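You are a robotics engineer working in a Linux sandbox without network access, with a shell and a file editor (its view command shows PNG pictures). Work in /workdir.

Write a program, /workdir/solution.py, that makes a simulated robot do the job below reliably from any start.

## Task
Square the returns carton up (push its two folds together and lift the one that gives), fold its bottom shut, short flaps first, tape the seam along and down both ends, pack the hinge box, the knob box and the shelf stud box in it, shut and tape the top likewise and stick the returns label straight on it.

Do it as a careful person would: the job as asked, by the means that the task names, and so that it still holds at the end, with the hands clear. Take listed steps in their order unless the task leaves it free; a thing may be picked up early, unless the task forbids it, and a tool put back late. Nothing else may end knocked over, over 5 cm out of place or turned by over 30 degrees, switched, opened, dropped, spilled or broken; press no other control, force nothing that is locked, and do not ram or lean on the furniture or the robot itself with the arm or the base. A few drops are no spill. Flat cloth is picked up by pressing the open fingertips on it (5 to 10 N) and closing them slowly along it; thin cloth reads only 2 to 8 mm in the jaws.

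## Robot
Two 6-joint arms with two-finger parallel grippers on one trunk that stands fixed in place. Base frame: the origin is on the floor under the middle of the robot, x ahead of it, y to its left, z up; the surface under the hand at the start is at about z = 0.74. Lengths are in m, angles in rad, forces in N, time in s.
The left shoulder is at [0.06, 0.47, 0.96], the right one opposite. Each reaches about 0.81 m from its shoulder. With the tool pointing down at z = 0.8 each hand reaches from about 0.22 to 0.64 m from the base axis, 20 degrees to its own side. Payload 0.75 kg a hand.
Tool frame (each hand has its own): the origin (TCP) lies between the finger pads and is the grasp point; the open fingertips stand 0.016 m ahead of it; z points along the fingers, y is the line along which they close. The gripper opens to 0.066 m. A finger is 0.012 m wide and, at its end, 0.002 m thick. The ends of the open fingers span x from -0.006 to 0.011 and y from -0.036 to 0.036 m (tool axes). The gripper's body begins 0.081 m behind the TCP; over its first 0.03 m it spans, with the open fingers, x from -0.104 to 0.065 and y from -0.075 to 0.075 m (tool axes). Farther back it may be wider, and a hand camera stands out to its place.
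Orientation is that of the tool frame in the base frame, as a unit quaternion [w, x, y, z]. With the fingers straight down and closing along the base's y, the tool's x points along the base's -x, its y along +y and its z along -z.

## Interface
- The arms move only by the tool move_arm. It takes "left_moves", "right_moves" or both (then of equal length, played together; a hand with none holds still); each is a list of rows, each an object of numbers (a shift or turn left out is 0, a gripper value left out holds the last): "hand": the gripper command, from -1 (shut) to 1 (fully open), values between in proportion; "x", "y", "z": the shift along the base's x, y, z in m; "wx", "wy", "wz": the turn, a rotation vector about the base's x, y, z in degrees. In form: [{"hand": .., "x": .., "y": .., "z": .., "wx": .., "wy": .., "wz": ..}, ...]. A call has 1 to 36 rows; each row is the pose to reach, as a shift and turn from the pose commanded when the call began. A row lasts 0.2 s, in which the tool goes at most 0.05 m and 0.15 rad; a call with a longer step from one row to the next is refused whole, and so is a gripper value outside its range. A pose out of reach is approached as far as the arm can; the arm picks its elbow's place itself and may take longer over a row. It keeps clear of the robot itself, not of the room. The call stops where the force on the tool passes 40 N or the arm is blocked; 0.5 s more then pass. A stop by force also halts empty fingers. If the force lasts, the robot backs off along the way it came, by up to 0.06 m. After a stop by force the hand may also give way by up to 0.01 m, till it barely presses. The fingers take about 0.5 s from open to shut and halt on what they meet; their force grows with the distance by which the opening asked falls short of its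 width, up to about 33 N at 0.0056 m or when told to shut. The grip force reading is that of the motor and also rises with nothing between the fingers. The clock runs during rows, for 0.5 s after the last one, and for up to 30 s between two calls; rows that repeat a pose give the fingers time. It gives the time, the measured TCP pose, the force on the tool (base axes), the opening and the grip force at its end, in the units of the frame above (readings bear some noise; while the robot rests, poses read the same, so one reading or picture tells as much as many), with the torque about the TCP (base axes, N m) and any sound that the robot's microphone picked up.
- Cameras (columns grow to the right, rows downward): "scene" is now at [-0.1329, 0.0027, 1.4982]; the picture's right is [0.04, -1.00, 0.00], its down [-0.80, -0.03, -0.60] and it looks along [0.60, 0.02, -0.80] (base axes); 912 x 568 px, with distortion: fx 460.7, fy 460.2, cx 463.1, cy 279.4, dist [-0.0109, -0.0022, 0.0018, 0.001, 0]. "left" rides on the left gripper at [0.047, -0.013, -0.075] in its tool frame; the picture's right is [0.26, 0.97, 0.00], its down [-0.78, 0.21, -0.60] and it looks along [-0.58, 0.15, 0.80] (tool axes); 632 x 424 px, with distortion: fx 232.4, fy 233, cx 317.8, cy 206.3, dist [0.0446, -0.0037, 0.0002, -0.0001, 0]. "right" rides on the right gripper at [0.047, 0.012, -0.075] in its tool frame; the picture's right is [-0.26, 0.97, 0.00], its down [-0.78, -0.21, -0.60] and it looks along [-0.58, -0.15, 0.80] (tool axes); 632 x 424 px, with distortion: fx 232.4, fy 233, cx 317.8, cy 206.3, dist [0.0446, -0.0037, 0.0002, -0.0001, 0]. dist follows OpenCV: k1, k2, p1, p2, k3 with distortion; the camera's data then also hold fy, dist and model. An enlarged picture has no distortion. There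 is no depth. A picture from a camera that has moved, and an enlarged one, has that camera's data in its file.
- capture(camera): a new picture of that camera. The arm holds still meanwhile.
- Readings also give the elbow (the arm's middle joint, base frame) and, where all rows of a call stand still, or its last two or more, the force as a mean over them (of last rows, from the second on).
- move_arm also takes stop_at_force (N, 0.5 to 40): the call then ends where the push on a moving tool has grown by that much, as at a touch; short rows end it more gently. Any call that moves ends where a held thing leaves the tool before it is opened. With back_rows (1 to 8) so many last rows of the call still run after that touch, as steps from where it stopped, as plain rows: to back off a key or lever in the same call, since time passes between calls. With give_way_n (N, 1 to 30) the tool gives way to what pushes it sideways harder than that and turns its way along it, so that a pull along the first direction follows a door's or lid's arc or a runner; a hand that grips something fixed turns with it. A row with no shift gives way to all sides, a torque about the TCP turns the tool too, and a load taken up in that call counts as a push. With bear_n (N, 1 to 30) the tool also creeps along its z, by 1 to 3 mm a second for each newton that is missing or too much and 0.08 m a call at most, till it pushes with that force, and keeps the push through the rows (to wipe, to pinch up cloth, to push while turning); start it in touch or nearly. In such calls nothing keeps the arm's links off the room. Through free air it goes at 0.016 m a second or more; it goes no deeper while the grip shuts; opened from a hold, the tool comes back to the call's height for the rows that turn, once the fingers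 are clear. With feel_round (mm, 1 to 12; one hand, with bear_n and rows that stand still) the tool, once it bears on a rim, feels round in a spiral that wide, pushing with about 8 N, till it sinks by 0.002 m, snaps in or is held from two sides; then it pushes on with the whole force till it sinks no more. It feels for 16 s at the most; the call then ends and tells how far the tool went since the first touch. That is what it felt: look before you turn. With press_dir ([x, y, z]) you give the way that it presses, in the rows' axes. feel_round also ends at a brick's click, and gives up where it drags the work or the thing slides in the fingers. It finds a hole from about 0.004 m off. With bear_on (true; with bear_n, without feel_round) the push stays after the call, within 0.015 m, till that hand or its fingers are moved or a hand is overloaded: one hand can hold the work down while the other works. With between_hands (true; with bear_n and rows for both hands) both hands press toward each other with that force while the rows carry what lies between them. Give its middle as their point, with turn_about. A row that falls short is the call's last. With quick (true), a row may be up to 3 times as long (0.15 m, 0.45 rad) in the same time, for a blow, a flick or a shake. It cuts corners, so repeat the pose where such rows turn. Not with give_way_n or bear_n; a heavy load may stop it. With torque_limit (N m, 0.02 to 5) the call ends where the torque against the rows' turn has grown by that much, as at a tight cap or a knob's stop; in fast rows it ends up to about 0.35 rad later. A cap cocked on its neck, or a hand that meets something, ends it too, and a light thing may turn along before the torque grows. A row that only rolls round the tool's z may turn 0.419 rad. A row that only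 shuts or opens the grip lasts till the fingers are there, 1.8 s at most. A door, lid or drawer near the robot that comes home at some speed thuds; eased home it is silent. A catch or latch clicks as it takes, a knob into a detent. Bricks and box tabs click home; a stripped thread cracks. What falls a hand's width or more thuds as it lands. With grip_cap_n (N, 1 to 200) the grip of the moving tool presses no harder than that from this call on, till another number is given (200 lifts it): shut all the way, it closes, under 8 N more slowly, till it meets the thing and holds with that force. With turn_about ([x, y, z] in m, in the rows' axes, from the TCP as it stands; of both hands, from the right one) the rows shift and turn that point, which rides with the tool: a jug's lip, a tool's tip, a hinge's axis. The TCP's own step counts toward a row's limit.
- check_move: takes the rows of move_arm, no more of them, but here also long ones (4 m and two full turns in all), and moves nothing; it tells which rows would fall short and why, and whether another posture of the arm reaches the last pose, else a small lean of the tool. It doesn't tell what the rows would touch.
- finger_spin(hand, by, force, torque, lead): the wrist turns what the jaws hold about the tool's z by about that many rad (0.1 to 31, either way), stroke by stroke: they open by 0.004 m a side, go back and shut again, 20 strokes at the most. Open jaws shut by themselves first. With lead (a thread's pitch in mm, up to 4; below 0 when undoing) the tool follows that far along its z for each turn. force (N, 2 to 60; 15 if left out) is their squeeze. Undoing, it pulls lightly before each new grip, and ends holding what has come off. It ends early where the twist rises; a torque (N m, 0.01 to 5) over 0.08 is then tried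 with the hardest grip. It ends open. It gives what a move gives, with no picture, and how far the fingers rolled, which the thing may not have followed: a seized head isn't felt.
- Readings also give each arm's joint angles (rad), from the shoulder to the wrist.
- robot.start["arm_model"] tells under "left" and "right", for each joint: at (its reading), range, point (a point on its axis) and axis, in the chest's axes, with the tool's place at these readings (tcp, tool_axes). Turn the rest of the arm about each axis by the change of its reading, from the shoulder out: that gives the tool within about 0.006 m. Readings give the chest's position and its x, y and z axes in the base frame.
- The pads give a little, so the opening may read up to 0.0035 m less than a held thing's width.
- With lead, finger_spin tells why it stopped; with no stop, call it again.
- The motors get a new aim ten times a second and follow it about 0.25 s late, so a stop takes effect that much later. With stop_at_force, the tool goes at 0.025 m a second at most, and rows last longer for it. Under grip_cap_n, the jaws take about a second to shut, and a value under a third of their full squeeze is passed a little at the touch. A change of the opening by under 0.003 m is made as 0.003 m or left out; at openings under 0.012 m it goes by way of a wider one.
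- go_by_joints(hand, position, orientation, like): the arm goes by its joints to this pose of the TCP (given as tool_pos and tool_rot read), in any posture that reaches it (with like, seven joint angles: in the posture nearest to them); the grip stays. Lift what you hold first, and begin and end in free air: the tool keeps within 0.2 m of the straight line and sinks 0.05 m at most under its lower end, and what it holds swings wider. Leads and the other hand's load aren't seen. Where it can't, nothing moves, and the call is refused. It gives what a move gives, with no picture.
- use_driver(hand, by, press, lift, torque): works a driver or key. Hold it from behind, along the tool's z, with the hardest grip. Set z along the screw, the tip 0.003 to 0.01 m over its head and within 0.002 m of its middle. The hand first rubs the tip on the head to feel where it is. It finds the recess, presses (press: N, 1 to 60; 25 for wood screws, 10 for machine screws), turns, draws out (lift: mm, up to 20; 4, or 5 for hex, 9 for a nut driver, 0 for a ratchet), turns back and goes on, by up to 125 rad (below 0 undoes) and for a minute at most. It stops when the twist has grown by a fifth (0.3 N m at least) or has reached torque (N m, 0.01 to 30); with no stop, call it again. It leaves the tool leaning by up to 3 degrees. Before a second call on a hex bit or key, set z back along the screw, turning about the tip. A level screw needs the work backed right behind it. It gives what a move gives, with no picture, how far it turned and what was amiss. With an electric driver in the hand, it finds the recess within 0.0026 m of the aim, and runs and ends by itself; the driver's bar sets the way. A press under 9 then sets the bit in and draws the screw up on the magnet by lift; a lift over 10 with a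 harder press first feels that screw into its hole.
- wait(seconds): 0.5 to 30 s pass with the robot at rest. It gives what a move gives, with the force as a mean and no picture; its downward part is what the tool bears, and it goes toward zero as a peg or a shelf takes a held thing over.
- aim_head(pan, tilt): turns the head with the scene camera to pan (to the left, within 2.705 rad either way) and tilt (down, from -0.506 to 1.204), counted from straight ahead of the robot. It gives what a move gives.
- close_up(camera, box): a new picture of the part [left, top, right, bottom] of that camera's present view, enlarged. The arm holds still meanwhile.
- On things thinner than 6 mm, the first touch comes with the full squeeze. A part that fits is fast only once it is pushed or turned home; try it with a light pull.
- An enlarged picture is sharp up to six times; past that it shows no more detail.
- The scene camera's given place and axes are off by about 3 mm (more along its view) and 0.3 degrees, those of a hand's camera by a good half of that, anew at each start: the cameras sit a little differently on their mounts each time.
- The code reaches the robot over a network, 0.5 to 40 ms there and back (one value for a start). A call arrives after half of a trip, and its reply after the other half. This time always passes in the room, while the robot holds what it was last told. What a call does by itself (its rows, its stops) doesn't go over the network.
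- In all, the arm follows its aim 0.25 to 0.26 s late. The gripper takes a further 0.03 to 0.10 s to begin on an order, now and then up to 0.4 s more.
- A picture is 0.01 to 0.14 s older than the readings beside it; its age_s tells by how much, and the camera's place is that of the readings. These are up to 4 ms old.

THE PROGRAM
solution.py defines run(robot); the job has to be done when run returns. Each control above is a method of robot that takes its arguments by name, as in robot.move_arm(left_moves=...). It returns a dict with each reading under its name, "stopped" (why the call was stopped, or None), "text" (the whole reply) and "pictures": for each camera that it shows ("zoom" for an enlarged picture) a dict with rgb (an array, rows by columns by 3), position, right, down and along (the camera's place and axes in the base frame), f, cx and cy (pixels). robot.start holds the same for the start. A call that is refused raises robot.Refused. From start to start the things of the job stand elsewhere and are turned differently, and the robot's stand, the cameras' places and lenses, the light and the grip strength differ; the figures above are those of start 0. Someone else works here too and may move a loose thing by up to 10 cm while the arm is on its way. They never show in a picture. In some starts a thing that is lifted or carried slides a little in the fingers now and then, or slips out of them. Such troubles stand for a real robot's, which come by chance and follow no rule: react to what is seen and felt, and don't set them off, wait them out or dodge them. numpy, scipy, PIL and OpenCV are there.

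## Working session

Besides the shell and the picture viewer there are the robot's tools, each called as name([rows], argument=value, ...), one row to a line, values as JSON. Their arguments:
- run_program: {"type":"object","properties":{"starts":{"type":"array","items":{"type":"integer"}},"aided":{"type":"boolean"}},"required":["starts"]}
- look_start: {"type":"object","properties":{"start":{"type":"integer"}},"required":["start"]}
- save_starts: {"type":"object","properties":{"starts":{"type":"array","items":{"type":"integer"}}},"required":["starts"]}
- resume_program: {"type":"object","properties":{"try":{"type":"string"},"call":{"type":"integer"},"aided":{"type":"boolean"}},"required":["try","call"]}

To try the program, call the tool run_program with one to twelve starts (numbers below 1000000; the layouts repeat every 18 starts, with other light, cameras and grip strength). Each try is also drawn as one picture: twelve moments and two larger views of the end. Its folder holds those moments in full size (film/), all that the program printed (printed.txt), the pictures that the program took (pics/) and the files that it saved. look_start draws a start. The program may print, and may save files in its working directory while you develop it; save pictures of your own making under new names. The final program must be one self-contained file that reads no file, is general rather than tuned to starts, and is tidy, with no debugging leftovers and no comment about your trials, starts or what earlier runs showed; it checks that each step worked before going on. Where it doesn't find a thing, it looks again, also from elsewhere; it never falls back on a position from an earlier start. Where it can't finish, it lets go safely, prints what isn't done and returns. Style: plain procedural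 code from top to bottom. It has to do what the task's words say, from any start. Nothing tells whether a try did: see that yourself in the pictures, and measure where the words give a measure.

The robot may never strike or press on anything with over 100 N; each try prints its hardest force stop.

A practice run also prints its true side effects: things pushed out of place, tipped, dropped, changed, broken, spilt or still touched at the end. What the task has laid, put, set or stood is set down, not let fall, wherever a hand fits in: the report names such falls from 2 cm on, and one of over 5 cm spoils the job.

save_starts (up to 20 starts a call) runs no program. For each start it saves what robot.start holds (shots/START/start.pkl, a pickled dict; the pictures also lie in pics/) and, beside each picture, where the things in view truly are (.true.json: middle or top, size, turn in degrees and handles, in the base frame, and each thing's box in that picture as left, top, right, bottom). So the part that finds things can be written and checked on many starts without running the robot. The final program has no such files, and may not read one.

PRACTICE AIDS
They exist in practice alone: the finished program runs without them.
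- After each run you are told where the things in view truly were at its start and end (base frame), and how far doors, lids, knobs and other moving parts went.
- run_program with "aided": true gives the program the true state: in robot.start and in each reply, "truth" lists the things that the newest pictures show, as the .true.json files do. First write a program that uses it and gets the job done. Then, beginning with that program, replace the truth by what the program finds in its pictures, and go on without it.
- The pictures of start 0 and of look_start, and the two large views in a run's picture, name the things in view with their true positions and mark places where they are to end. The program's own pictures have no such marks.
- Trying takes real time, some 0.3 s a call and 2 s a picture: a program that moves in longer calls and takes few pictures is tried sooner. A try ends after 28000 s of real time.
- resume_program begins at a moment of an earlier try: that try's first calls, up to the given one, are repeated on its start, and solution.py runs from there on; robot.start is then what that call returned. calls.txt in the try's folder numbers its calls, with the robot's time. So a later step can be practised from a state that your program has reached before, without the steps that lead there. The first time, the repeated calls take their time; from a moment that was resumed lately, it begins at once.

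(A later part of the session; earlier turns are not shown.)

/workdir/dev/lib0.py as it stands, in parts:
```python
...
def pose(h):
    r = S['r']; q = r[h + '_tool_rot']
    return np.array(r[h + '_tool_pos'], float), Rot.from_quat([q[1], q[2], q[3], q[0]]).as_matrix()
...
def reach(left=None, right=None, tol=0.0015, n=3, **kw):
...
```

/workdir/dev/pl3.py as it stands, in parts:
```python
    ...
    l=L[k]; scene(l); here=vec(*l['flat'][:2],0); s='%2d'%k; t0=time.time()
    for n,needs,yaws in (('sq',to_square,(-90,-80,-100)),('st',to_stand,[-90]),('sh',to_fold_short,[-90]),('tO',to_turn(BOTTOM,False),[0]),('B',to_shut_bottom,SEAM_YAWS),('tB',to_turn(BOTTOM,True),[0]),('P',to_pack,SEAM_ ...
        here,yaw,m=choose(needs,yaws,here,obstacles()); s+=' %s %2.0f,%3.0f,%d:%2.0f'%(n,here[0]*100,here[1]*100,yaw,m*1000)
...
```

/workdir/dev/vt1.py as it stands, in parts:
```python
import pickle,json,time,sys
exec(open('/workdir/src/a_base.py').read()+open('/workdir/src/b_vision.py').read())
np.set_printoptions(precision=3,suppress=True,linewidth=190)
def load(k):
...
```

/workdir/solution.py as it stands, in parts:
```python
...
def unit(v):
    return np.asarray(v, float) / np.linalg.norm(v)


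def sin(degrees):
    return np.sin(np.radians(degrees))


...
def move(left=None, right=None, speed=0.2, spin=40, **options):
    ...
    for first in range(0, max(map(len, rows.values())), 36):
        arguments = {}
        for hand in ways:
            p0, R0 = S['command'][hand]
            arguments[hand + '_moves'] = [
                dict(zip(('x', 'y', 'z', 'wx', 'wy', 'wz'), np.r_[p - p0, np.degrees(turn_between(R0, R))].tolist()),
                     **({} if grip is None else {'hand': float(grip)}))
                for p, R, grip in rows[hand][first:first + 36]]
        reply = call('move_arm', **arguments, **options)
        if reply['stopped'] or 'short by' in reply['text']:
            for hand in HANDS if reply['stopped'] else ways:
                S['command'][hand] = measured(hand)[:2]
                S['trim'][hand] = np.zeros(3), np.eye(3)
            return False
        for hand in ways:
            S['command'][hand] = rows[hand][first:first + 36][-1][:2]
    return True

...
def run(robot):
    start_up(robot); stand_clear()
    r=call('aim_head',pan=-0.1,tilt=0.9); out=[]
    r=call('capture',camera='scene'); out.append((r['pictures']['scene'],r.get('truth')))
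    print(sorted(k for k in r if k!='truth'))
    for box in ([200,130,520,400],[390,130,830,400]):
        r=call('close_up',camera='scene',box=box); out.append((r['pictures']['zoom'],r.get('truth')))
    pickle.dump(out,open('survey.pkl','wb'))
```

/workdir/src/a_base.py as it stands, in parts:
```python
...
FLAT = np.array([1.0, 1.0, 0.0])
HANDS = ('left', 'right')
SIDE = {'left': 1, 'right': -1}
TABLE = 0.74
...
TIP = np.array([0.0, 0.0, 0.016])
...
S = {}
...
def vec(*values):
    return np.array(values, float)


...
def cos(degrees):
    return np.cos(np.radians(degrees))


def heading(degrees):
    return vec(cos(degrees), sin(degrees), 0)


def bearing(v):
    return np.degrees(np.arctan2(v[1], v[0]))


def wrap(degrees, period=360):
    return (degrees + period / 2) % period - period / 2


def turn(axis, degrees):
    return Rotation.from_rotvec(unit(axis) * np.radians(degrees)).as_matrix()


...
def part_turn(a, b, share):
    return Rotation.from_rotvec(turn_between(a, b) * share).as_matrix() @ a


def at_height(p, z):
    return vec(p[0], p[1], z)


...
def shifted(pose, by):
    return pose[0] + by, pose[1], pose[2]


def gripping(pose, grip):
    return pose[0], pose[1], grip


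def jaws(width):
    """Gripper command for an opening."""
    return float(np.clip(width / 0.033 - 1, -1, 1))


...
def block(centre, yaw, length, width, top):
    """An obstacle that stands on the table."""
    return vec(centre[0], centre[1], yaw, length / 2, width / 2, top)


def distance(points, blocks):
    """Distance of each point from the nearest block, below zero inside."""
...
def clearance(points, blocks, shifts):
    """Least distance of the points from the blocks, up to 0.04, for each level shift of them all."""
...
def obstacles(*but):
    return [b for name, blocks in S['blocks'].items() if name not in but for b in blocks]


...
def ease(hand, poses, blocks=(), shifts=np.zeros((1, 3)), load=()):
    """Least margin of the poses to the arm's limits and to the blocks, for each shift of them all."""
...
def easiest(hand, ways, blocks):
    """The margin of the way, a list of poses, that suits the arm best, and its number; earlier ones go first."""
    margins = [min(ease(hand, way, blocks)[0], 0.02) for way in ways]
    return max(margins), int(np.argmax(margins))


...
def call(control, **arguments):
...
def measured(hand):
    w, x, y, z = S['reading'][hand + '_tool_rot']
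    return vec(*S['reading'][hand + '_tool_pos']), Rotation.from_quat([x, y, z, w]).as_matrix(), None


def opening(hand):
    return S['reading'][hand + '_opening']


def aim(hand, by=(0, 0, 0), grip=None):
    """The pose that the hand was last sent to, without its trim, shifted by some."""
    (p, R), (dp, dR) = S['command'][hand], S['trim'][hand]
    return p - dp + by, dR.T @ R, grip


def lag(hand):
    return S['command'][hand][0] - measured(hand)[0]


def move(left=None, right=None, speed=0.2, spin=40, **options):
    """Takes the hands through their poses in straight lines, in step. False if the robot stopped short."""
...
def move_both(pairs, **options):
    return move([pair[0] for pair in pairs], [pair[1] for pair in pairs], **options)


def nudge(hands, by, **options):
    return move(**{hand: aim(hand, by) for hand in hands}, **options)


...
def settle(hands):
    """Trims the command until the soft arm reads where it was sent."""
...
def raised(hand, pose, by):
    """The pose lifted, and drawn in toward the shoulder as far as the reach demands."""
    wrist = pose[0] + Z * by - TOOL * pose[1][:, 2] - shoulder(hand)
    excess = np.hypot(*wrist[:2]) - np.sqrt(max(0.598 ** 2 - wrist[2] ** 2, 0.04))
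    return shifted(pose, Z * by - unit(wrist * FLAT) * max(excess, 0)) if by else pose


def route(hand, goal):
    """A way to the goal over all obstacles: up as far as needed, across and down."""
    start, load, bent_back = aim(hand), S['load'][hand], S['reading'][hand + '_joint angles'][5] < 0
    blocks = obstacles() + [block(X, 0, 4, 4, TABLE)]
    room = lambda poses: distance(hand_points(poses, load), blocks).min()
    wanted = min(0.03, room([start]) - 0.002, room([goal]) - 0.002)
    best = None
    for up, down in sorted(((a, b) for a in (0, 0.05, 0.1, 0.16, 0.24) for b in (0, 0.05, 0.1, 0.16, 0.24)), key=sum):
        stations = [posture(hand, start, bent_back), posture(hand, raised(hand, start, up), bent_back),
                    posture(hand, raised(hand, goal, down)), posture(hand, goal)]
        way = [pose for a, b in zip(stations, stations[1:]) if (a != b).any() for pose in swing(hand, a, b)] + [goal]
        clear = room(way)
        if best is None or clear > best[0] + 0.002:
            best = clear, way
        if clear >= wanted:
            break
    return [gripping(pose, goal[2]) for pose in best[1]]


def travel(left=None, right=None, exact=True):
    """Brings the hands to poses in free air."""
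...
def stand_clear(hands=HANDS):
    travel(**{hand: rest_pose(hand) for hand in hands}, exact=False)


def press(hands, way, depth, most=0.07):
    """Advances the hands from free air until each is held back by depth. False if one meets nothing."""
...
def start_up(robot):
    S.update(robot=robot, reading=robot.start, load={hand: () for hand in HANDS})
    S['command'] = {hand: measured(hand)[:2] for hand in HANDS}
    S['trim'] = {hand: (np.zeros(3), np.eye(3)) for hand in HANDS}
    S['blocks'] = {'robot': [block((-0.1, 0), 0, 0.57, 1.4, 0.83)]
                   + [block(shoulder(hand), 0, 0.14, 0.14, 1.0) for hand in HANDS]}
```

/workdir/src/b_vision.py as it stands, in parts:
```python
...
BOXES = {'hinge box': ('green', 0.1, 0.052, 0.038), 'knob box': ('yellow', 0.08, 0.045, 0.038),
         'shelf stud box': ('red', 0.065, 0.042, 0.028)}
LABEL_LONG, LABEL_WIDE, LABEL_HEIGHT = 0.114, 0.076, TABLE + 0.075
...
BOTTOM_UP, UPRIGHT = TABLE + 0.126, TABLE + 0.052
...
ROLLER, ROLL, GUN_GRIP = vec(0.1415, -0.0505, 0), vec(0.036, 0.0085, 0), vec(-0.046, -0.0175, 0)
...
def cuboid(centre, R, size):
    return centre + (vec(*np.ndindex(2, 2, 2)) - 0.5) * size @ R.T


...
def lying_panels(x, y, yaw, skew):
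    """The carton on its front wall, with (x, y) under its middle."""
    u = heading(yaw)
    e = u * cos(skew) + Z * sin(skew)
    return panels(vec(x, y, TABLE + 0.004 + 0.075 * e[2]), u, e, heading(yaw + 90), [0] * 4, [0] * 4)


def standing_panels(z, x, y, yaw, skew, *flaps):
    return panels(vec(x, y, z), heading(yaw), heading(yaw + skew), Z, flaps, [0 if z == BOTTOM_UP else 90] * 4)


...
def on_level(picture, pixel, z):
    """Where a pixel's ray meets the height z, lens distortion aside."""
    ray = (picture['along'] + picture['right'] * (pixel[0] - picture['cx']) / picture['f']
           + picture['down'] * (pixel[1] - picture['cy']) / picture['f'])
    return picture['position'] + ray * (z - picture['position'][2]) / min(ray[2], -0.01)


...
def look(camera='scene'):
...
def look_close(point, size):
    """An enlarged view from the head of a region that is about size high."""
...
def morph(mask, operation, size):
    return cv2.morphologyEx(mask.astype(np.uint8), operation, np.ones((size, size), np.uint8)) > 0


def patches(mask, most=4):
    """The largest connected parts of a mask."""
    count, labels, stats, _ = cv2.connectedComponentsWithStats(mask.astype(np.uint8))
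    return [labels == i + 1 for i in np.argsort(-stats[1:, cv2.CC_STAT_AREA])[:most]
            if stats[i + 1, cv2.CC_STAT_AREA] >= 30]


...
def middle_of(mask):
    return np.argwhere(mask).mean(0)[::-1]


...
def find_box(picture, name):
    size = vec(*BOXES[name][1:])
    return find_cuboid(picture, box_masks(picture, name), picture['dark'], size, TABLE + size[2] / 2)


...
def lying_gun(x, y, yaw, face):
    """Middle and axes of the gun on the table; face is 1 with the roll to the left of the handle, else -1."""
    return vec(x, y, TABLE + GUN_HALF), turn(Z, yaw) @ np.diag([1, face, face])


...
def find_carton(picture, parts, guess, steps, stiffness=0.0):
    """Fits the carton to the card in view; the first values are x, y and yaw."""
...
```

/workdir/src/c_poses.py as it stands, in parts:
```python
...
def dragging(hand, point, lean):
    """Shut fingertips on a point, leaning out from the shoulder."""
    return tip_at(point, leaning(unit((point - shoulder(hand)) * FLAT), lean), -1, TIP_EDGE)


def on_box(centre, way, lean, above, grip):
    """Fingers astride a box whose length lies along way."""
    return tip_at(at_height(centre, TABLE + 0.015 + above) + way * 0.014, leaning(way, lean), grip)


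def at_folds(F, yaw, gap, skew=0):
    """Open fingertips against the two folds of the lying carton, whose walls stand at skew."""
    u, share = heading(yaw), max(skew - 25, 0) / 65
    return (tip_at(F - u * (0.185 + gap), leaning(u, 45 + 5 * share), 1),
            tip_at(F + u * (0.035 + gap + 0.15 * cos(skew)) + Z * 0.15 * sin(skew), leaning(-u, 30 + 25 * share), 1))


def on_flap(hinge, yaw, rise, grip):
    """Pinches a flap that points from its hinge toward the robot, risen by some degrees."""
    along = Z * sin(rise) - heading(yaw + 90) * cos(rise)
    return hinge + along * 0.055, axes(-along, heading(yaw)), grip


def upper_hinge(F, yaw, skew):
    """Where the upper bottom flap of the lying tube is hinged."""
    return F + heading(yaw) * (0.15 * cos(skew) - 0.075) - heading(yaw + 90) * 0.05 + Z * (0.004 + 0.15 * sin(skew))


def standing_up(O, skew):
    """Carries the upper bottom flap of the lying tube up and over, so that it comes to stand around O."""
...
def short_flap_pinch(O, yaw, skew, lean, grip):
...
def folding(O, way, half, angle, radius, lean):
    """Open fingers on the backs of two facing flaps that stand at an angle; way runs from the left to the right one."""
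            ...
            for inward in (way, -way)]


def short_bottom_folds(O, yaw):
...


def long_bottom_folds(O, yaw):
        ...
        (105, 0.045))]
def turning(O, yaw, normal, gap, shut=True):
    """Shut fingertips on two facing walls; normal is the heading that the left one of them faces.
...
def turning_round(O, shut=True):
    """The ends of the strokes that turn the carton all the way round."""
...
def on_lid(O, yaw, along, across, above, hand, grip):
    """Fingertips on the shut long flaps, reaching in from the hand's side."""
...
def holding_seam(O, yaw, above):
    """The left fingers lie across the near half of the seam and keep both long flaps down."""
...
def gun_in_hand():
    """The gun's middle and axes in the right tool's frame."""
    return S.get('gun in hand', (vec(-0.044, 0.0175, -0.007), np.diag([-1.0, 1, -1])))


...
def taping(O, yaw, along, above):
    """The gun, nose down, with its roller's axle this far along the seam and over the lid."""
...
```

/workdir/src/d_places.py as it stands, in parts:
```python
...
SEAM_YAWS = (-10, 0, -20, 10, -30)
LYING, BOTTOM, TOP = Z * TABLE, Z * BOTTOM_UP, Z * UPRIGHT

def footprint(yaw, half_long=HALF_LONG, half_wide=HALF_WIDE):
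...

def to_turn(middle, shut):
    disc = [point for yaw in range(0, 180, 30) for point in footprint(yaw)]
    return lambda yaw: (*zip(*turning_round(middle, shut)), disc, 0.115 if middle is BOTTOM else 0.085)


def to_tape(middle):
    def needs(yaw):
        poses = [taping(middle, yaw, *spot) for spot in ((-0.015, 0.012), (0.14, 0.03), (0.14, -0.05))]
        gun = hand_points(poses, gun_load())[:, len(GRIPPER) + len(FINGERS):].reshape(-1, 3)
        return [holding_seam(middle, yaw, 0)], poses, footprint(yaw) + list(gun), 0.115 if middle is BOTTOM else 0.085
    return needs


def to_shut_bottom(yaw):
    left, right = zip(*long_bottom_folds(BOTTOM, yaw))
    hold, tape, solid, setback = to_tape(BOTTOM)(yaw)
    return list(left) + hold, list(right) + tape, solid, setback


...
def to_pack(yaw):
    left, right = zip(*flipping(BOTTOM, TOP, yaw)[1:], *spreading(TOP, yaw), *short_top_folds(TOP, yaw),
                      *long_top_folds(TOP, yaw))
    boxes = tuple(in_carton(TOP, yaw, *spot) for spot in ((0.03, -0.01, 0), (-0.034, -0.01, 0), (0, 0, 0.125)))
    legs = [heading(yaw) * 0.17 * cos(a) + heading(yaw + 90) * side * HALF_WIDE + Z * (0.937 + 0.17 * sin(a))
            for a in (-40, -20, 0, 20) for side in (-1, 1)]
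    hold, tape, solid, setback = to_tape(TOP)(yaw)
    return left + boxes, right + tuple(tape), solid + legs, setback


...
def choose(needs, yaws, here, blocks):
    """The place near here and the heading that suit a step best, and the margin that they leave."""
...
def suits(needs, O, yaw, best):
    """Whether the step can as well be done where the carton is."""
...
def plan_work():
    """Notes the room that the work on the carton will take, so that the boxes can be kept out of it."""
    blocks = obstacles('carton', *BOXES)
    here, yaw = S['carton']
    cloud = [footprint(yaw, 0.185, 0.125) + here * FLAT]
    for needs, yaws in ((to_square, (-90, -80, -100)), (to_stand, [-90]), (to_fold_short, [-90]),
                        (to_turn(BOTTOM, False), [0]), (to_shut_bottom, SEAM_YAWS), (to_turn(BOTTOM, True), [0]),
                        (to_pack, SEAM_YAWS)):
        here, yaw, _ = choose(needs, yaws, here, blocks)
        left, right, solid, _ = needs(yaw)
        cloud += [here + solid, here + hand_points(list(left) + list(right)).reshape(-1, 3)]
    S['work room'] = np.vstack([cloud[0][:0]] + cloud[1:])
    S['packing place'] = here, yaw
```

```bash
cd /workdir && cat > src/e_find.py <<'E'


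# ---------------------------------------------------------- keeping track

def face(pan, tilt=0.9):
    if S.get('gaze') != (pan, tilt):
        call('aim_head', pan=pan, tilt=tilt)
        S['gaze'] = pan, tilt
    return look()


def search(what, finder):
    """Looks for a thing from the head; if need be with the empty hands out of the way and from other angles."""
    found = finder(face(-0.1))
    if found:
        return found
    stand_clear([hand for hand in HANDS if not S['busy'][hand]])
    for gaze in ((-0.1, 0.95), (-0.5, 0.9), (0.3, 0.9), (-0.1, 0.7)):
        found = finder(face(*gaze))
        if found:
            face(-0.1)
            return found
    raise RuntimeError('I cannot find ' + what)


def see(what, finder, place):
    """Finds a thing in an enlarged view of where it was, else by a search."""
    if what in S:
        found = finder(look_close(place(S[what]), 0.3))
        if found and np.linalg.norm(place(found) - place(S[what])) < 0.06:
            S[what] = found
            return found
    found = search('the ' + what, finder)
    S[what] = finder(look_close(place(found), 0.3)) or found
    return S[what]


def box_block(name, centre, yaw):
    return block(centre, yaw, *BOXES[name][1:3], TABLE + BOXES[name][3])


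def see_box(name):
    centre, yaw = see(name, lambda picture: find_box(picture, name), lambda found: found[0])
    S['blocks'][name] = [box_block(name, centre, yaw)]
    return centre, yaw


def see_label():
    centre, yaw = see('label', find_label, lambda found: found[0])
    S['blocks']['feeder'] = [block(centre + heading(yaw) * 0.026, yaw, 0.12, 0.118, LABEL_HEIGHT),
                             block(centre, yaw, LABEL_LONG, LABEL_WIDE, LABEL_HEIGHT)]
    return centre, yaw


def see_gun():
    found = see('tape gun', find_gun, lambda found: lying_gun(*found)[0])
    middle, R = lying_gun(*found)
    S['blocks']['gun'] = [block(middle + R @ spot, found[2], length, width, TABLE + 0.058) for spot, length, width in (
        (ROLL, 0.1, 0.1), (vec(-0.09, -0.0175, 0), 0.13, 0.024), (vec(0.11, -0.035, 0), 0.09, 0.06))]
    return found


def see_carton(parts, z, rest=(), steps=(), stiffness=0.0):
    """Finds the carton by a model of it; gives the model's values after x, y and yaw."""
    O, yaw = S['carton']

    def finder(picture):
        values, match = find_carton(picture, parts, (O[0], O[1], yaw, *rest), (0.01, 0.01, 4, *steps), stiffness)
        return match > 0.82 and list(values)

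    x, y, yaw, *rest = finder(look_close(at_height(O, z + 0.03), 0.46)) or search('the carton', finder)
    corners = parts(x, y, yaw, *rest).reshape(-1, 3)
    size = np.ptp(corners @ turn(Z, yaw), axis=0)
    S['carton'] = vec(x, y, z), yaw
    S['blocks']['carton'] = [block((x, y), yaw, size[0], size[1], corners[:, 2].max() + 0.004)]
    return rest


def see_flat():
    see_carton(lambda x, y, yaw: lying_panels(x, y, yaw, 2), TABLE)
    return S['carton']


def see_tube(skew):
    """Finds the carton on its feet with all flaps open, and gives the angle between its walls."""
    return see_carton(lambda *values: standing_panels(BOTTOM_UP, *values), BOTTOM_UP, (skew, 0, 0, 0, 0),
                      (8, 10, 10, 10, 10), vec(0, 0, 0, 0, 1, 1, 1, 1) * 0.001)[0]


def see_standing():
    """Finds the squared carton, whose upper flaps stand about as noted (long ones, short ones)."""
    z, (long, short) = S['carton'][0][2], S['flaps']
    if min(long, short) >= 90:
        see_carton(lambda x, y, yaw: standing_panels(z, x, y, yaw, 90, 90, 90, 90, 90), z)
    else:
        see_carton(lambda x, y, yaw, *flaps: standing_panels(z, x, y, yaw, 90, *flaps), z, (long, long, short, short),
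                   (10, 10, 10, 10), vec(0, 0, 0, 1, 1, 1, 1) * 0.001)
    return S['carton']


def survey():
    stand_clear()
    S['near edge'], S['left edge'], S['blocks']['leaflet'] = search('the table', find_table)
    see_label()
    S['gun home'] = see_gun()
    for name in BOXES:
        see_box(name)
    card = search('the carton', lambda picture: patches(morph(picture['card'], cv2.MORPH_OPEN, 3), 1))[0]
    S['carton'] = on_level(S['scene view'], middle_of(card), TABLE), -90
    see_flat()
    see_flat()
    plan_work()
E
cat > src/f_boxes.py <<'E'


# --------------------------------------------------------------- the boxes

def persist(action, *arguments, tries=3):
    """Runs an action that starts from what it sees; after trouble, lets go and runs it anew."""
    for left in range(tries - 1, -1, -1):
        try:
            return action(*arguments)
        except RuntimeError as trouble:
            if not left:
                raise
            print('Trying again, because', trouble)
            let_go()


def require(condition, trouble):
    if not condition:
        raise RuntimeError(trouble)


def box_grasp(hand, name, centre, yaw, blocks, leans=(16,)):
    """The margin, heading and lean of the best grasp on a box."""
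    options = [(heading(yaw + back), lean) for lean in leans for back in (0, 180)]
    grip = jaws(BOXES[name][2] + 0.02)
    room, best = easiest(hand, [[on_box(centre, way, lean, above, grip) for above in (0, 0.06)]
                                for way, lean in options], blocks)
    return (room, *options[best])


def take_box(hand, name, way, lean):
    """Picks a box up, aiming by the hand's own camera."""
    centre, yaw = S[name]
    _, length, width, height = BOXES[name]
    grip_width = jaws(width + 0.02)
    travel(**{hand: on_box(centre, way, lean, 0.06, 1)})
    for above in (0.04, None):
        found = find_box(look(hand), name)
        require(found and np.linalg.norm(found[0] - centre) < 0.035, 'the %s is not under the hand' % name)
        centre, way = found[0], heading(bearing(way) + wrap(found[1] - bearing(way), 180))
        if above:
            move(**{hand: on_box(centre, way, lean, above, 1)})
            settle([hand])
    move(**{hand: [on_box(centre, way, lean, above, grip_width) for above in (0.035, 0)]}, speed=0.08)
    require(lag(hand)[2] > -0.016, 'a finger has landed on the ' + name)
    settle([hand])
    grip([hand], -1, 15)
    require(0.022 < opening(hand) < 0.06, 'the fingers have missed the ' + name)
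    p, R, _ = measured(hand)
    S['load'][hand] = (cuboid(centre, turn(Z, bearing(way)), vec(length, width, height)) - p) @ R
    S['busy'][hand] = name
    del S['blocks'][name]
    require(move(**{hand: raised(hand, aim(hand), 0.05)}, speed=0.12), 'the %s has slipped' % name)


def set_down(hand, pose):
    """Lowers the held box from just above the pose until it stands, and opens the fingers a little."""
    name = S['busy'][hand]
    move(**{hand: shifted(pose, Z * 0.022)}, speed=0.1)
    settle([hand])
    require(opening(hand) > 0.022 and press([hand], -Z, 0.005, 0.04), 'the %s has not come to stand' % name)
    grip([hand], jaws(opening(hand) + 0.012))
    S['busy'][hand], S['load'][hand] = None, ()


def out_of_the_way(name, centre, yaw):
    """Whether a box may stay: clear of the work, and in the left hand's reach for packing."""
    blocks = obstacles(name, 'carton') + [block(*S['packing place'], 0.24, 0.3, 0.92)]
    return (distance(S['work room'], [box_block(name, centre, yaw)]).min() > 0.015
            and box_grasp('left', name, centre, yaw, blocks)[0] > 0.006)


def parking_place(hand, name, lean):
    """Where to put a box, as (middle, heading): out of the way if this hand can do that, else within the left's reach."""
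    spots = np.array([(x, y, 0) for x in np.arange(S['near edge'] + 0.06, 0.6, 0.02)
                      for y in np.arange(-0.16, S['left edge'] - 0.06, 0.02)])
    blocks, best = obstacles(name), (0, None)
    room = S['work room'][S['work room'][:, 2] < TABLE + 0.06]
    beside = np.min(np.linalg.norm(spots[:, None, :2] - room[:, :2], axis=2), axis=1) - 0.06
    for yaw in range(-150, 181, 30):
        way = heading(yaw)
        later = [ease('left', [on_box(0 * Z, s * way, 16, above, 1) for above in (0, 0.06)], blocks, spots) for s in (1, -1)]
        margins = np.min([ease(hand, [on_box(0 * Z, way, lean, above, 1) for above in (0, 0.06)], blocks, spots),
                          np.max(later, axis=0), clearance(np.array(footprint(yaw, 0.06, 0.05)), blocks, spots)], axis=0)
        scores = (np.where(margins > 0.004, 1 + np.minimum(margins, 0.025) + np.minimum(beside, 0.03), 0)
                  - 0.02 * np.linalg.norm(spots - S[name][0] * FLAT, axis=1))
        best = max(best, (scores.max(), (spots[scores.argmax()], way)), key=lambda found: found[0])
    return best[1]


def drag_box(name):
    """Slides a box that no hand can grasp to where one can, with a fingertip on its top."""
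    centre, yaw = S[name]
    top, blocks = at_height(centre, TABLE + BOXES[name][3]), obstacles(name)
    body = footprint(yaw, BOXES[name][1] / 2, BOXES[name][2] / 2) + centre * FLAT
    for by in (heading(a) * far for far in (0.03, 0.05, 0.08, 0.11) for a in range(180, 540, 30)):
        if (clearance(body, blocks, np.outer((0.4, 0.7, 1), by)).min() > 0.003 and centre[0] + by[0] > S['near edge'] + 0.03
                and max(box_grasp(hand, name, centre + by, yaw, blocks, (16, 35, 50))[0] for hand in HANDS) > 0.012):
            for hand, lean in ((hand, lean) for lean in (20, 40, 60) for hand in HANDS):
                way = [dragging(hand, top + shift, lean) for shift in (Z * 0.03, 0 * Z, by)]
                if ease(hand, way, blocks)[0] > 0.003:
                    travel(**{hand: way[0]})
                    require(press([hand], -Z, 0.009), 'the fingertip has missed the ' + name)
                    nudge([hand], by, speed=0.04)
                    nudge([hand], Z * 0.04)
                    return hand
    raise RuntimeError('no hand can get at the ' + name)


def shift_box(name):
    """Moves a box one step toward a place where it may stay."""
    centre, yaw = see_box(name)
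    for hand in HANDS:
        room, way, lean = box_grasp(hand, name, centre, yaw, obstacles(name), (16, 35, 50))
        place = room > 0.004 and parking_place(hand, name, lean)
        if place:
            take_box(hand, name, way, lean)
            travel(**{hand: on_box(*place, lean, 0.05, None)}, exact=False)
            set_down(hand, on_box(*place, lean, 0, None))
            S[name] = at_height(place[0], centre[2]), bearing(place[1])
            S['blocks'][name] = [box_block(name, *S[name])]
            move(**{hand: raised(hand, aim(hand), 0.06)})
            break
    else:
        hand = drag_box(name)
    stand_clear([hand])
    see_box(name)


def clear_boxes():
    """Moves the boxes that are in the way or hard to reach, those first that are easiest to take."""
    for _ in range(8):
        names = [name for name in BOXES if not out_of_the_way(name, *S[name])]
        if not names:
            return
        persist(shift_box, max(names, key=lambda name: box_grasp('left', name, *S[name], obstacles(name), (16, 35, 50))[0]))
E
cat > src/g_bottom.py <<'E'


# ------------------------------------------------- squaring and the bottom

def drag_flat(goal, goal_yaw):
    """Slides the flat carton with a fingertip of each hand, or of the right alone if the left cannot reach."""
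    F, yaw = S['carton']
    blocks, ways = obstacles('carton'), {}
    for hand in HANDS:
        options = [[dragging(hand, F + (goal - F) * k * FLAT - heading(yaw + (goal_yaw - yaw) * k) * along * SIDE[hand]
                             + Z * 0.008, lean) for k in np.linspace(0, 1, 4)]
                   for lean in (20, 35, 50, 62) for along in (0.11, 0.15, 0.06)]
        room, best = easiest(hand, options, blocks)
        if room > 0.003:
            ways[hand] = options[best]
    if len(ways) < 2:
        hand = 'left' if 'left' in ways else 'right'
        options = [[dragging(hand, F + (goal - F) * k * FLAT + Z * 0.008, lean) for k in (0, 0.8)] for lean in (20, 35, 50, 62)]
        ways = {hand: options[easiest(hand, options, blocks)[1]]}
    travel(**{hand: shifted(way[0], Z * 0.025) for hand, way in ways.items()})
    require(press(list(ways), -Z, 0.011), 'the fingertips have not met the flat carton')
    move(**{hand: [shifted(pose, aim(hand)[0] - way[0][0]) for pose in way[1:]] for hand, way in ways.items()}, speed=0.06)
    nudge(list(ways), Z * 0.05)
    S['carton'] = at_height(goal, TABLE), goal_yaw if len(ways) == 2 else yaw


def place_flat():
    F, yaw = see_flat()
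    goal, goal_yaw, best = choose(to_square, (-90, -80, -100), F, obstacles('carton'))
    for _ in range(5):
        if suits(to_square, F, yaw, best) and abs(yaw + 90) < 18:
            return
        drag_flat(goal, goal_yaw)
        F, yaw = see_flat()


def fold_span():
    """How far the fingertips of the two hands are apart."""
    tips = [p + R @ TIP for p, R, _ in map(measured, HANDS)]
    return np.linalg.norm(tips[0] - tips[1])


def push_folds():
    """Pushes the two folds together and lifts the right one, until the carton opens into a tube."""
    place_flat()
    F, yaw = S['carton']
    u = heading(yaw)
    travel(*[shifted(pose, Z * 0.028) for pose in at_folds(F, yaw, 0.022)])
    require(press(HANDS, -Z, 0.005), 'the fingertips have not met the table')
    move(aim('left', u * 0.028), aim('right', -u * 0.04), speed=0.05)
    move(right=aim('right', Z * 0.085 - u * 0.016), speed=0.06)
    span = fold_span()
    for _ in range(14):
        forces = [vec(*S['reading'][hand + '_contact_force']) for hand in HANDS]
        if fold_span() < span - 0.013 or max(map(np.linalg.norm, forces)) > 35:
            break
        relief = (forces[0] - u * (forces[0] @ u) - Z * 7) * 0.0003
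        require(move(aim('left', u * 0.003 + relief), aim('right', Z * 0.001 - u * 0.005), speed=0.05), 'the folds do not give')
    move(aim('left', (0.008 - lag('left') @ u) * u), aim('right', (-0.012 - lag('right') @ u) * u), speed=0.05)
    (left, R, _), (right, _, _) = measured('left'), measured('right')
    F = at_height(left + R @ TIP + u * 0.185, TABLE)
    F += heading(yaw + 90) * ((right - left) @ heading(yaw + 90))
    S['trim']['left'] = S['command']['left'][0] - at_folds(F, yaw, 0)[0][0], S['trim']['left'][1]
    S['trim']['right'] = -u * 0.008, S['trim']['right'][1]
    require(move_both([at_folds(F, yaw, 0, skew) for skew in (42, 55, 70, 80, 88)], speed=0.05), 'the folds do not give')
    move(aim('left', Z * 0.05 - u * 0.04), [at_folds(F, yaw, 0.005, skew)[1] for skew in (70, 55)]
         + [at_folds(F, yaw, 0.04, 45)[1]], speed=0.08)
    S['carton'] = F, yaw
    require(see_lying(48) > 28, 'the carton has stayed flat')


def see_lying(skew):
    return see_carton(lambda x, y, yaw, skew: lying_panels(*(vec(x, y, 0) + heading(yaw) * 0.075 * (cos(skew) - 1))[:2], yaw, skew),
                      TABLE, (skew,), (10,))[0]


def stand_up():
    """Lifts the lying tube by its upper bottom flap and stands it on its top flaps."""
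    stand_clear(['left'])
    skew = see_lying(48)
    F, yaw = S['carton']
    O = choose(to_stand, [-90], F, obstacles('carton'))[0] + BOTTOM
    hinge = upper_hinge(F, yaw, skew)
    pinch = on_flap(hinge, yaw, 45, 0.8)
    over_edge = hinge - heading(yaw + 90) * 0.058 + Z * 0.004, pinch[1], 0.8
    travel(right=shifted(over_edge, -0.045 * pinch[1][:, 2] - heading(yaw + 90) * 0.01))
    move(right=over_edge, speed=0.08)
    move(right=[on_flap(hinge, yaw, 20, -1)[:1] + (pinch[1], -1)] + [gripping(pinch, -1)] * 4, speed=0.04, grip_cap_n=20)
    way = standing_up(O, skew)
    half = (pinch[0] + way[0][0]) / 2 + Z * 0.01, part_turn(pinch[1], way[0][1], 0.5), -1
    require(move(right=[half] + way, speed=0.08), 'the tube has caught on something')
    grip(['right'], 0.3)
    move(right=raised('right', aim('right'), 0.05))
    S['carton'], S['skew'] = (O, -90), skew
    stand_clear(['right'])


def make_square():
    """Pinches both short flaps and bends the walls past square, by as much as they spring back."""
    spring = 54
    skew = see_tube(S['skew'])
    goal, _, best = choose(to_fold_short, [-90], S['carton'][0], obstacles('carton'))
    for _ in range(5):
        O, yaw = S['carton']
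        if abs(skew - 90) < 3 and suits(to_fold_short, O, yaw, best):
            return
        pair = short_flap_pinch(O, yaw, skew, 15, 0.6)
        travel(*[shifted(pose, -0.045 * pose[1][:, 2]) for pose in pair])
        move_both([pair], speed=0.08)
        grip(HANDS, -1, 20)
        way = 0 if abs(skew - 90) < 3 else np.sign(90 - skew)
        stages = [(0.005, (skew + 90) / 2), (0.005, 90), (0.005, 90 + way * spring / 2), (0.005, 90 + way * spring),
                  (0.005, 90 + way * spring / 2), (-0.002, 90)]
        require(move_both([short_flap_pinch(goal + BOTTOM + Z * above, -90, angle, 5, -1) for above, angle in stages],
                          speed=0.1), 'the walls do not give')
        grip(HANDS, 0.3)
        move(*[raised(hand, aim(hand, Y * 0.02 * SIDE[hand]), 0.05) for hand in HANDS])
        S['carton'] = goal + BOTTOM, -90
        stand_clear()
        skew = see_tube(90)
        spring += np.clip(way * (90 - skew), -8, 8)
    require(abs(skew - 90) < 7, 'the carton does not stay square')


def fold_short_bottom():
    O, yaw = S['carton']
    folds = short_bottom_folds(O, yaw)
    travel(*[shifted(pose, Z * 0.04) for pose in folds[0]])
    require(move_both(folds, speed=0.07), 'the short flaps do not give')
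    call('wait', seconds=30)
    move_both([folding(O, heading(yaw), 0.11, *stage) for stage in ((100, 0.04, 38), (70, 0.045, 38), (35, 0.06, 38),
                                                                    (-10, 0.08, 38), (-40, 0.1, 38))], speed=0.1)
    S['flaps'] = 0, 90


def stroke(by, over, goal):
    """Squeezes the carton between two fingertips, slides it to over, turns it there and slides it to goal."""
    O, yaw = S['carton']
    shut = min(S['flaps']) >= 90
    normal = max((yaw + 90 * k for k in range(-8, 9) if 35 < yaw + 90 * k < 145),
                 key=lambda a: abs(np.clip(a + by, min(a, 42), max(a, 138)) - a) - 0.01 * abs(a - 90))
    part = np.clip(normal + by, min(normal, 42), max(normal, 138)) - normal
    goal = goal if abs(part - by) < 1 else over
    squeeze = -0.009 if shut else -0.006
    stages = ([(O, 0, squeeze)] + [(over, part * k, squeeze) for k in np.linspace(0, 1, 2 + int(abs(part) / 12))]
              + [(goal, part, squeeze), (goal, part, 0.025)])
    travel(*turning(O, yaw, normal, 0.022, shut))
    require(move_both([turning(at_height(place, O[2]), yaw + a, normal + a, gap, shut) for place, a, gap in stages],
                      speed=0.08), 'the carton does not slide')
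    S['carton'] = at_height(goal, O[2]), yaw + part


def arrange(needs, yaws, extra=0):
    """Slides and turns the standing carton until it suits a step; extra turns it end for end on the way."""
    O, yaw = see_standing()
    blocks = obstacles('carton')
    over = choose(to_turn(O[2], min(S['flaps']) >= 90), [0], O, blocks)[0]
    goal, goal_yaw, best = choose(needs, yaws, O, blocks)
    goal_yaw += extra + 180 * np.floor((yaw - goal_yaw + 100) / 180)
    for _ in range(8):
        if abs(goal_yaw - yaw) < (25 if len(yaws) > 1 else 6) and suits(needs, O, wrap(yaw, 180), best):
            break
        stroke(goal_yaw - yaw, over if abs(goal_yaw - yaw) > 30 else (O + goal) / 2, goal)
        O, yaw = see_standing()
    require(abs(goal_yaw - yaw) < 30, 'the carton does not turn')
    S['carton'] = O, wrap(yaw, 180)
    return S['carton']


def hold_seam():
    """With both long flaps under the hands, the left takes them over and the right leaves."""
    O, yaw = S['carton']
    move(left=[on_lid(O, yaw, -0.03, 0.025, 0.003, 'left', 1), holding_seam(O, yaw, 0.007), holding_seam(O, yaw, -0.014)],
         right=aim('right', heading(yaw) * 0.03), speed=0.05)
    move(right=aim('right', Z * 0.06 - heading(yaw + 90) * 0.05))
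    S['flaps'], S['busy']['left'] = (90, 90), 'seam'


def fold_long_bottom():
    O, yaw = arrange(to_shut_bottom, SEAM_YAWS)
    folds = long_bottom_folds(O, yaw)
    travel(*folds[0])
    move_both(folds[:4], speed=0.06)
    require(max(lag(hand) @ heading(yaw - 90 * SIDE[hand]) for hand in HANDS) < 0.016, 'the long flaps jam')
    require(move_both(folds[4:], speed=0.06), 'the long flaps jam')
    hold_seam()
    see_standing()
E
cat > src/z_run.py <<'E'


def let_go():
    for hand in HANDS:
        move(**{hand: [aim(hand, grip=1)] * 3 + [raised(hand, aim(hand), 0.06)]})
        S['busy'][hand], S['load'][hand] = None, ()
    stand_clear()


def run(robot):
    start_up(robot)
E
python3 - <<'E'
s=open('/workdir/src/a_base.py').read()
s=s.replace("load={hand: () for hand in HANDS})","load={hand: () for hand in HANDS},\n             busy={hand: None for hand in HANDS})")
open('/workdir/src/a_base.py','w').write(s)
s=open('/workdir/src/d_places.py').read()
s=s.replace('''def to_turn(middle, shut):
    disc = [point for yaw in range(0, 180, 30) for point in footprint(yaw)]
    return lambda yaw: (*zip(*turning_round(middle, shut)), disc, 0.115 if middle is BOTTOM else 0.085)''','''def to_turn(z, shut):
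    disc = [point for yaw in range(0, 180, 30) for point in footprint(yaw)]
    return lambda yaw: (*zip(*turning_round(Z * z, shut)), disc, SETBACK[z])''')
s=s.replace('''def to_tape(middle):
    def needs(yaw):
        poses = [taping(middle,''','''def to_tape(z):
    def needs(yaw):
        poses = [taping(Z * z,''').replace("[holding_seam(middle, yaw, 0)], poses, footprint(yaw) + list(gun), 0.115 if middle is BOTTOM else 0.085","[holding_seam(Z * z, yaw, 0)], poses, footprint(yaw) + list(gun), SETBACK[z]")
s=s.replace("to_tape(BOTTOM)","to_tape(BOTTOM_UP)").replace("to_tape(TOP)","to_tape(UPRIGHT)").replace("to_turn(BOTTOM,","to_turn(BOTTOM_UP,")
s=s.replace("LYING, BOTTOM, TOP =","SETBACK = {BOTTOM_UP: 0.115, UPRIGHT: 0.085}\nLYING, BOTTOM, TOP =")
s=s.replace('''    cloud = [footprint(yaw, 0.185, 0.125) + here * FLAT]
''','''    cloud = []
''').replace("np.vstack([cloud[0][:0]] + cloud[1:])","np.vstack(cloud)")
open('/workdir/src/d_places.py','w').write(s)
E
sed -i 's/to_turn(BOTTOM,/to_turn(BOTTOM_UP,/g; s/to_turn(TOP,/to_turn(UPRIGHT,/; s/to_tape(TOP)/to_tape(UPRIGHT)/' dev/pl3.py
cat runs/069_start18/solution.py | tail -30 | head -12; python3 - <<'E'
import pickle
p,T=pickle.load(open('/workdir/runs/069_start18/survey.pkl','rb'))[0]
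for t in T: print({k:v for k,v in t.items() if k!='box'})
E
```

```text
    free = {hand: lag(hand) @ way for hand in hands}
    for _ in range(int(most / 0.006)):
        steps = {}
        for hand in hands:
            held = lag(hand) @ way - free[hand]
            if held < depth - 0.002:
                steps[hand] = aim(hand, way * (depth - held if held > 0.003 else max(depth, 0.006)))
                most -= (steps[hand][0] - aim(hand)[0]) @ way / len(hands)
        if not steps:
            return True
        if most < 0 or not move(**steps, speed=0.05):
            break
{'name': 'returns carton', 'centre': [0.375, -0.132, 0.742], 'size': [0.22, 0.101, 0.004], 'yaw': -90.0, 'tilt': 0, 'foot_top_z': [0.74, 0.743]}
{'name': 'hinge box', 'centre': [0.338, 0.208, 0.759], 'size': [0.1, 0.052, 0.038], 'yaw': -56.0, 'tilt': 0, 'foot_top_z': [0.74, 0.778]}
{'name': 'returns carton inside', 'top': [0.331, -0.133, 0.818], 'size': [0.208, 0.138], 'yaw': -90.0}
{'name': 'knob box', 'centre': [0.325, 0.058, 0.759], 'size': [0.08, 0.045, 0.038], 'yaw': 24.0, 'tilt': 0, 'foot_top_z': [0.74, 0.778]}
{'name': 'shelf stud box', 'centre': [0.531, 0.038, 0.754], 'size': [0.065, 0.042, 0.028], 'yaw': 117.0, 'tilt': 0, 'foot_top_z': [0.74, 0.768]}
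{'name': 'returns label', 'centre': [0.523, 0.204, 0.815], 'size': [0.076, 0.114, 0.0], 'yaw': -117.0, 'tilt': 0, 'foot_top_z': [0.814, 0.816]}
{'name': 'blue tape gun', 'centre': [0.5, -0.542, 0.769], 'size': [0.307, 0.125, 0.058], 'yaw': 10.0, 'tilt': 0, 'foot_top_z': [0.74, 0.798], 'handles': [[0.411, -0.575, 0.769]]}
{'name': 'returns carton back bottom flap', 'centre': [0.288, -0.283, 0.751], 'handles': [[0.258, -0.319, 0.751]], 'moves': 'turns', 'axis': [0.01, -1.0, 0.0], 'pivot': [0.326, -0.283, 0.751], 'now': 0.0, 'shut_open': [90.0, 0.0]}
```

```bash
cd /workdir && cp dev/harness.py dev/harness_old.py && cp b.sh b_old.sh && cat > dev/harness.py <<'E'


# ---- development harness ----
import pickle as _pk, base64 as _b64, zlib as _zl, time as _tm, traceback as _tb
np.set_printoptions(precision=3, suppress=True, linewidth=200)
T = {}; _LOG = {}; _PICS = []; V = {'n': _BASE, 'verbose': 0, 'keep': 0}
class _Spy:
    def __init__(s, robot): s._r = robot; s.start = robot.start; s.Refused = robot.Refused
    def __getattr__(s, name):
        f = getattr(s._r, name)
        def g(**kw):
            r = f(**kw); V['n'] += 1; V['last'] = r
            if 'truth' in r: T.clear(); T.update({t['name']: t for t in r['truth']}); V.setdefault('all', {}).update(T)
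            if name in ('capture', 'close_up') and V['keep']:
                _PICS.append((V['n'], list(r['pictures'].values())[0], dict(T), {k: v for k, v in S.items() if k in ('carton', 'flaps', 'wood', 'gun in hand', 'command', 'trim', 'near edge', 'left edge')}, {k: v for k, v in S['reading'].items() if k not in ('pictures', 'truth')}))
            if r.get('sound') and 'none' not in str(r['sound']).lower(): print('   SOUND #%d' % V['n'], r['sound'])
            if name == 'move_arm':
                if r['stopped']: print('   STOP #%d' % V['n'], r['stopped'])
                for line in r['text'].split('\n'):
                    if 'short by' in line: print('   SHORT #%d' % V['n'], line[:260])
                if V['verbose']: S['reading'] = r; V['show'] = 1
            return r
        return g
def hands(tag=''):
    r = S['reading']; s = '   %s #%d' % (tag, V['n'])
    for h in HANDS: s += ' %s%s lag%s F%s o%.0f' % (h[0], measured(h)[0], np.round(lag(h) * 1000).astype(int), np.round(r[h + '_contact_force']).astype(int), opening(h) * 1000)
    print(s)
def true_carton():
    c = T.get('returns carton'); w = [(k, T['returns carton %s wall' % k]) for k in ('left', 'right', 'back') if 'returns carton %s wall' % k in T]
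    if not c or not w: return None
    th = 180 - w[0][1]['now'] if w[0][0] == 'back' else w[0][1]['now']
    u = heading(c['yaw']); t = unit(-vec(*w[0][1]['axis'])); u = unit(u - t * (u @ t)); n = np.cross(u, t)
    return vec(*c['centre']) + 0.00175 * n + 0.075 * (cos(th) * u + sin(th) * n), bearing(u), t, th
def cs():
    c = true_carton()
    if not c: return 'no carton truth'
    s = 'O%s y%.1f t%s th%.1f ' % (c[0], c[1], np.round(c[2], 1), c[3])
    for k, f in sorted(T.items()):
        if 'flap' in k and abs(f['now']) > 3: s += '%s=%.0f ' % (''.join(w[0] for w in k.split()[2:4]), f['now'])
    return s
def mark(tag=''):
    d = {k: v for k, v in S.items() if k != 'robot' and not k.endswith(' view')}
    d['reading'] = {k: v for k, v in S['reading'].items() if k not in ('pictures', 'truth')}
    if 'scene view' in S: d['scene view'] = {k: (v.shape if k == 'rgb' else v) for k, v in S['scene view'].items() if k == 'rgb' or np.size(v) < 10}
    _LOG[V['n']] = _pk.dumps(d); print('MARK %d %s t=%.0f real=%.0f %s' % (V['n'], tag, S['reading']['t'], _tm.time() - V['t0'], cs()))
def _after(name, report):
    if name not in globals(): return
    f = globals()[name]
    def g(*a, **k):
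        r = f(*a, **k)
        try: report(r, *a, **k)
        except Exception as e: print('   (monitor %s: %r)' % (name, e))
        return r
    g.__name__ = name; globals()[name] = g
def _err(name, c, yaw, off=0):
    t = T.get(name)
    return '%s %.0f' % (c[:2], yaw) + (' err %s %.1f' % (np.round((c[:2] - t['centre'][:2]) * 1000), wrap(yaw - t['yaw'] - off, 180)) if t else ' no truth')
def _carton_report(r, *a, **k):
    c = true_carton(); O, yaw = S['carton']
    print('   carton #%d %s %.1f %s m%.2f' % (V['n'], O[:2], yaw, np.round(r), V.get('match', 0)), 'err %s %.1f' % (np.round((O - c[0])[:2] * 1000), wrap(yaw - c[1], 180)) if c else '', cs().split(']')[-1])
def _move_report(r, *a, **k):
    if V.pop('show', 0): hands(cs().split(']')[-1] if V['verbose'] > 1 else '')
    for h in HANDS:
        q = S['reading'][h + '_joint angles']
        if (q[5] < -0.05) != V.get('back' + h, False): V['back' + h] = q[5] < -0.05; print('   wrist', h, 'bent back' if q[5] < -0.05 else 'usual', '#%d' % V['n'])
_after('move', _move_report)
_after('find_carton', lambda r, *a, **k: V.update(match=r[1]))
_after('see_carton', _carton_report)
_after('see_box', lambda r, name: print('   %s #%d' % (name, V['n']), _err(name, *r)))
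_after('see_label', lambda r: print('   label', _err('returns label', *r, 90)))
_after('see_gun', lambda r: print('   gun', _err('blue tape gun', vec(*r[:2]), r[2]), r[3]))
_after('choose', lambda r, needs, *a: V.get('quiet') or print('   choose', needs.__qualname__.split('.')[0], r[0][:2], r[1], '%.0f' % (r[2] * 1000)))
_after('take_box', lambda r, hand, name, way, lean: (hands('took %s %.0f %d' % (name, bearing(way), lean)), name in T and print('      box-tip', np.round(measured(hand)[1].T @ (T[name]['centre'] - measured(hand)[0] - measured(hand)[1] @ TIP) * 1000), T[name]['tilt'])))
_plan = plan_work
def plan_work(): V['quiet'] = 1; _plan(); V['quiet'] = 0
for _n in _TRACE.split(): _after(_n, lambda r, *a, _n=_n, **k: mark(_n))
def blank(): call('close_up', camera='scene', box=[0, 0, 64, 40])
def peek(size=0.4, point=None): look_close(S['carton'][0] + Z * 0.03 if point is None else point, size)
_run = run
def run(robot):
    spy = _Spy(robot); V['t0'] = _tm.time()
    try:
        if not _STATE and not _PLAN: return _run(spy)
        if _STATE:
            S.update(_pk.loads(_zl.decompress(_b64.b64decode(_STATE)))); S['robot'] = spy
            S['scene view']['rgb'] = np.zeros(S['scene view']['rgb'], np.uint8)
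        else: start_up(spy)
        exec(_PLAN, globals())
    except Exception: print(''.join(_tb.format_exc().splitlines(True)[-9:])); hands('at error'); mark('error')
    finally:
        _pk.dump(_LOG, open('states.pkl', 'wb'))
        if _PICS: _pk.dump(_PICS, open('pics.pkl', 'wb'))
        blank()
E
cat > b.sh <<'E'
#!/bin/bash
# b.sh [-r rundir call] 'plan code'  : dev build (src + harness);  b.sh final : the real program
cd /workdir
if [ "$1" = "final" ]; then cat src/*.py > solution.py; python3 -m py_compile solution.py && echo built final; exit; fi
python3 - "$@" <<'P'
import sys,pickle,base64,zlib,glob
a=sys.argv[1:]; B=0; ST=''
if a and a[0]=='-r':
    B=int(a[2]); ST=base64.b64encode(zlib.compress(pickle.load(open(glob.glob('runs/%s*'%a[1])[0]+'/states.pkl','rb'))[B])).decode(); a=a[3:]
trace='survey shift_box drag_flat push_folds stand_up make_square fold_short_bottom arrange fold_long_bottom take_gun tape_wall tape_top put_gun_back tape_seam turn_over spread_flaps pack_box fold_short_top fold_long_top take_label stick_label'
src=''.join(open(f).read() for f in sorted(glob.glob('src/*.py')))
open('solution.py','w').write(src+'\n_BASE = %d; _STATE = %r; _PLAN = %r; _TRACE = %r\n'%(B,ST,a[0] if a else '',trace)+open('dev/harness.py').read())
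P
python3 -c "exec(open('solution.py').read())" && python3 tools/names.py && echo built
E
cat > tools/names.py <<'E'
import ast,builtins,symtable,glob
src=''.join(open(f).read() for f in sorted(glob.glob('/workdir/src/*.py')))
top=symtable.symtable(src,'s','exec'); known={s.get_name() for s in top.get_symbols() if s.is_assigned() or s.is_imported() or s.is_namespace()}|set(dir(builtins))
used=set()
def walk(t):
    for s in t.get_symbols():
        if s.is_referenced() and (s.is_global() or t is top):
            used.add(s.get_name())
            if s.get_name() not in known: print('UNDEFINED',s.get_name(),'in',t.get_name())
    for c in t.get_children(): walk(c)
walk(top)
import sys
if len(sys.argv)>1: print('unused:',sorted(known-set(dir(builtins))-used))
E
cat > o.sh <<'E'
#!/bin/bash
# o.sh [n] : printed.txt of the newest run(s)
cd /workdir; r=$(ls runs | tail -1 | cut -d_ -f1); for d in runs/${1:-$r}_*; do echo "== $d"; grep -vE "${SKIP:-^$}" $d/printed.txt | cut -c1-${W:-190} | tail -${N:-70}; done
E
chmod +x o.sh; ./b.sh 'V["keep"]=1; survey(); clear_boxes(); place_flat(); V["verbose"]=2; push_folds(); V["verbose"]=0; stand_up(); make_square()'
```

```text
built
```

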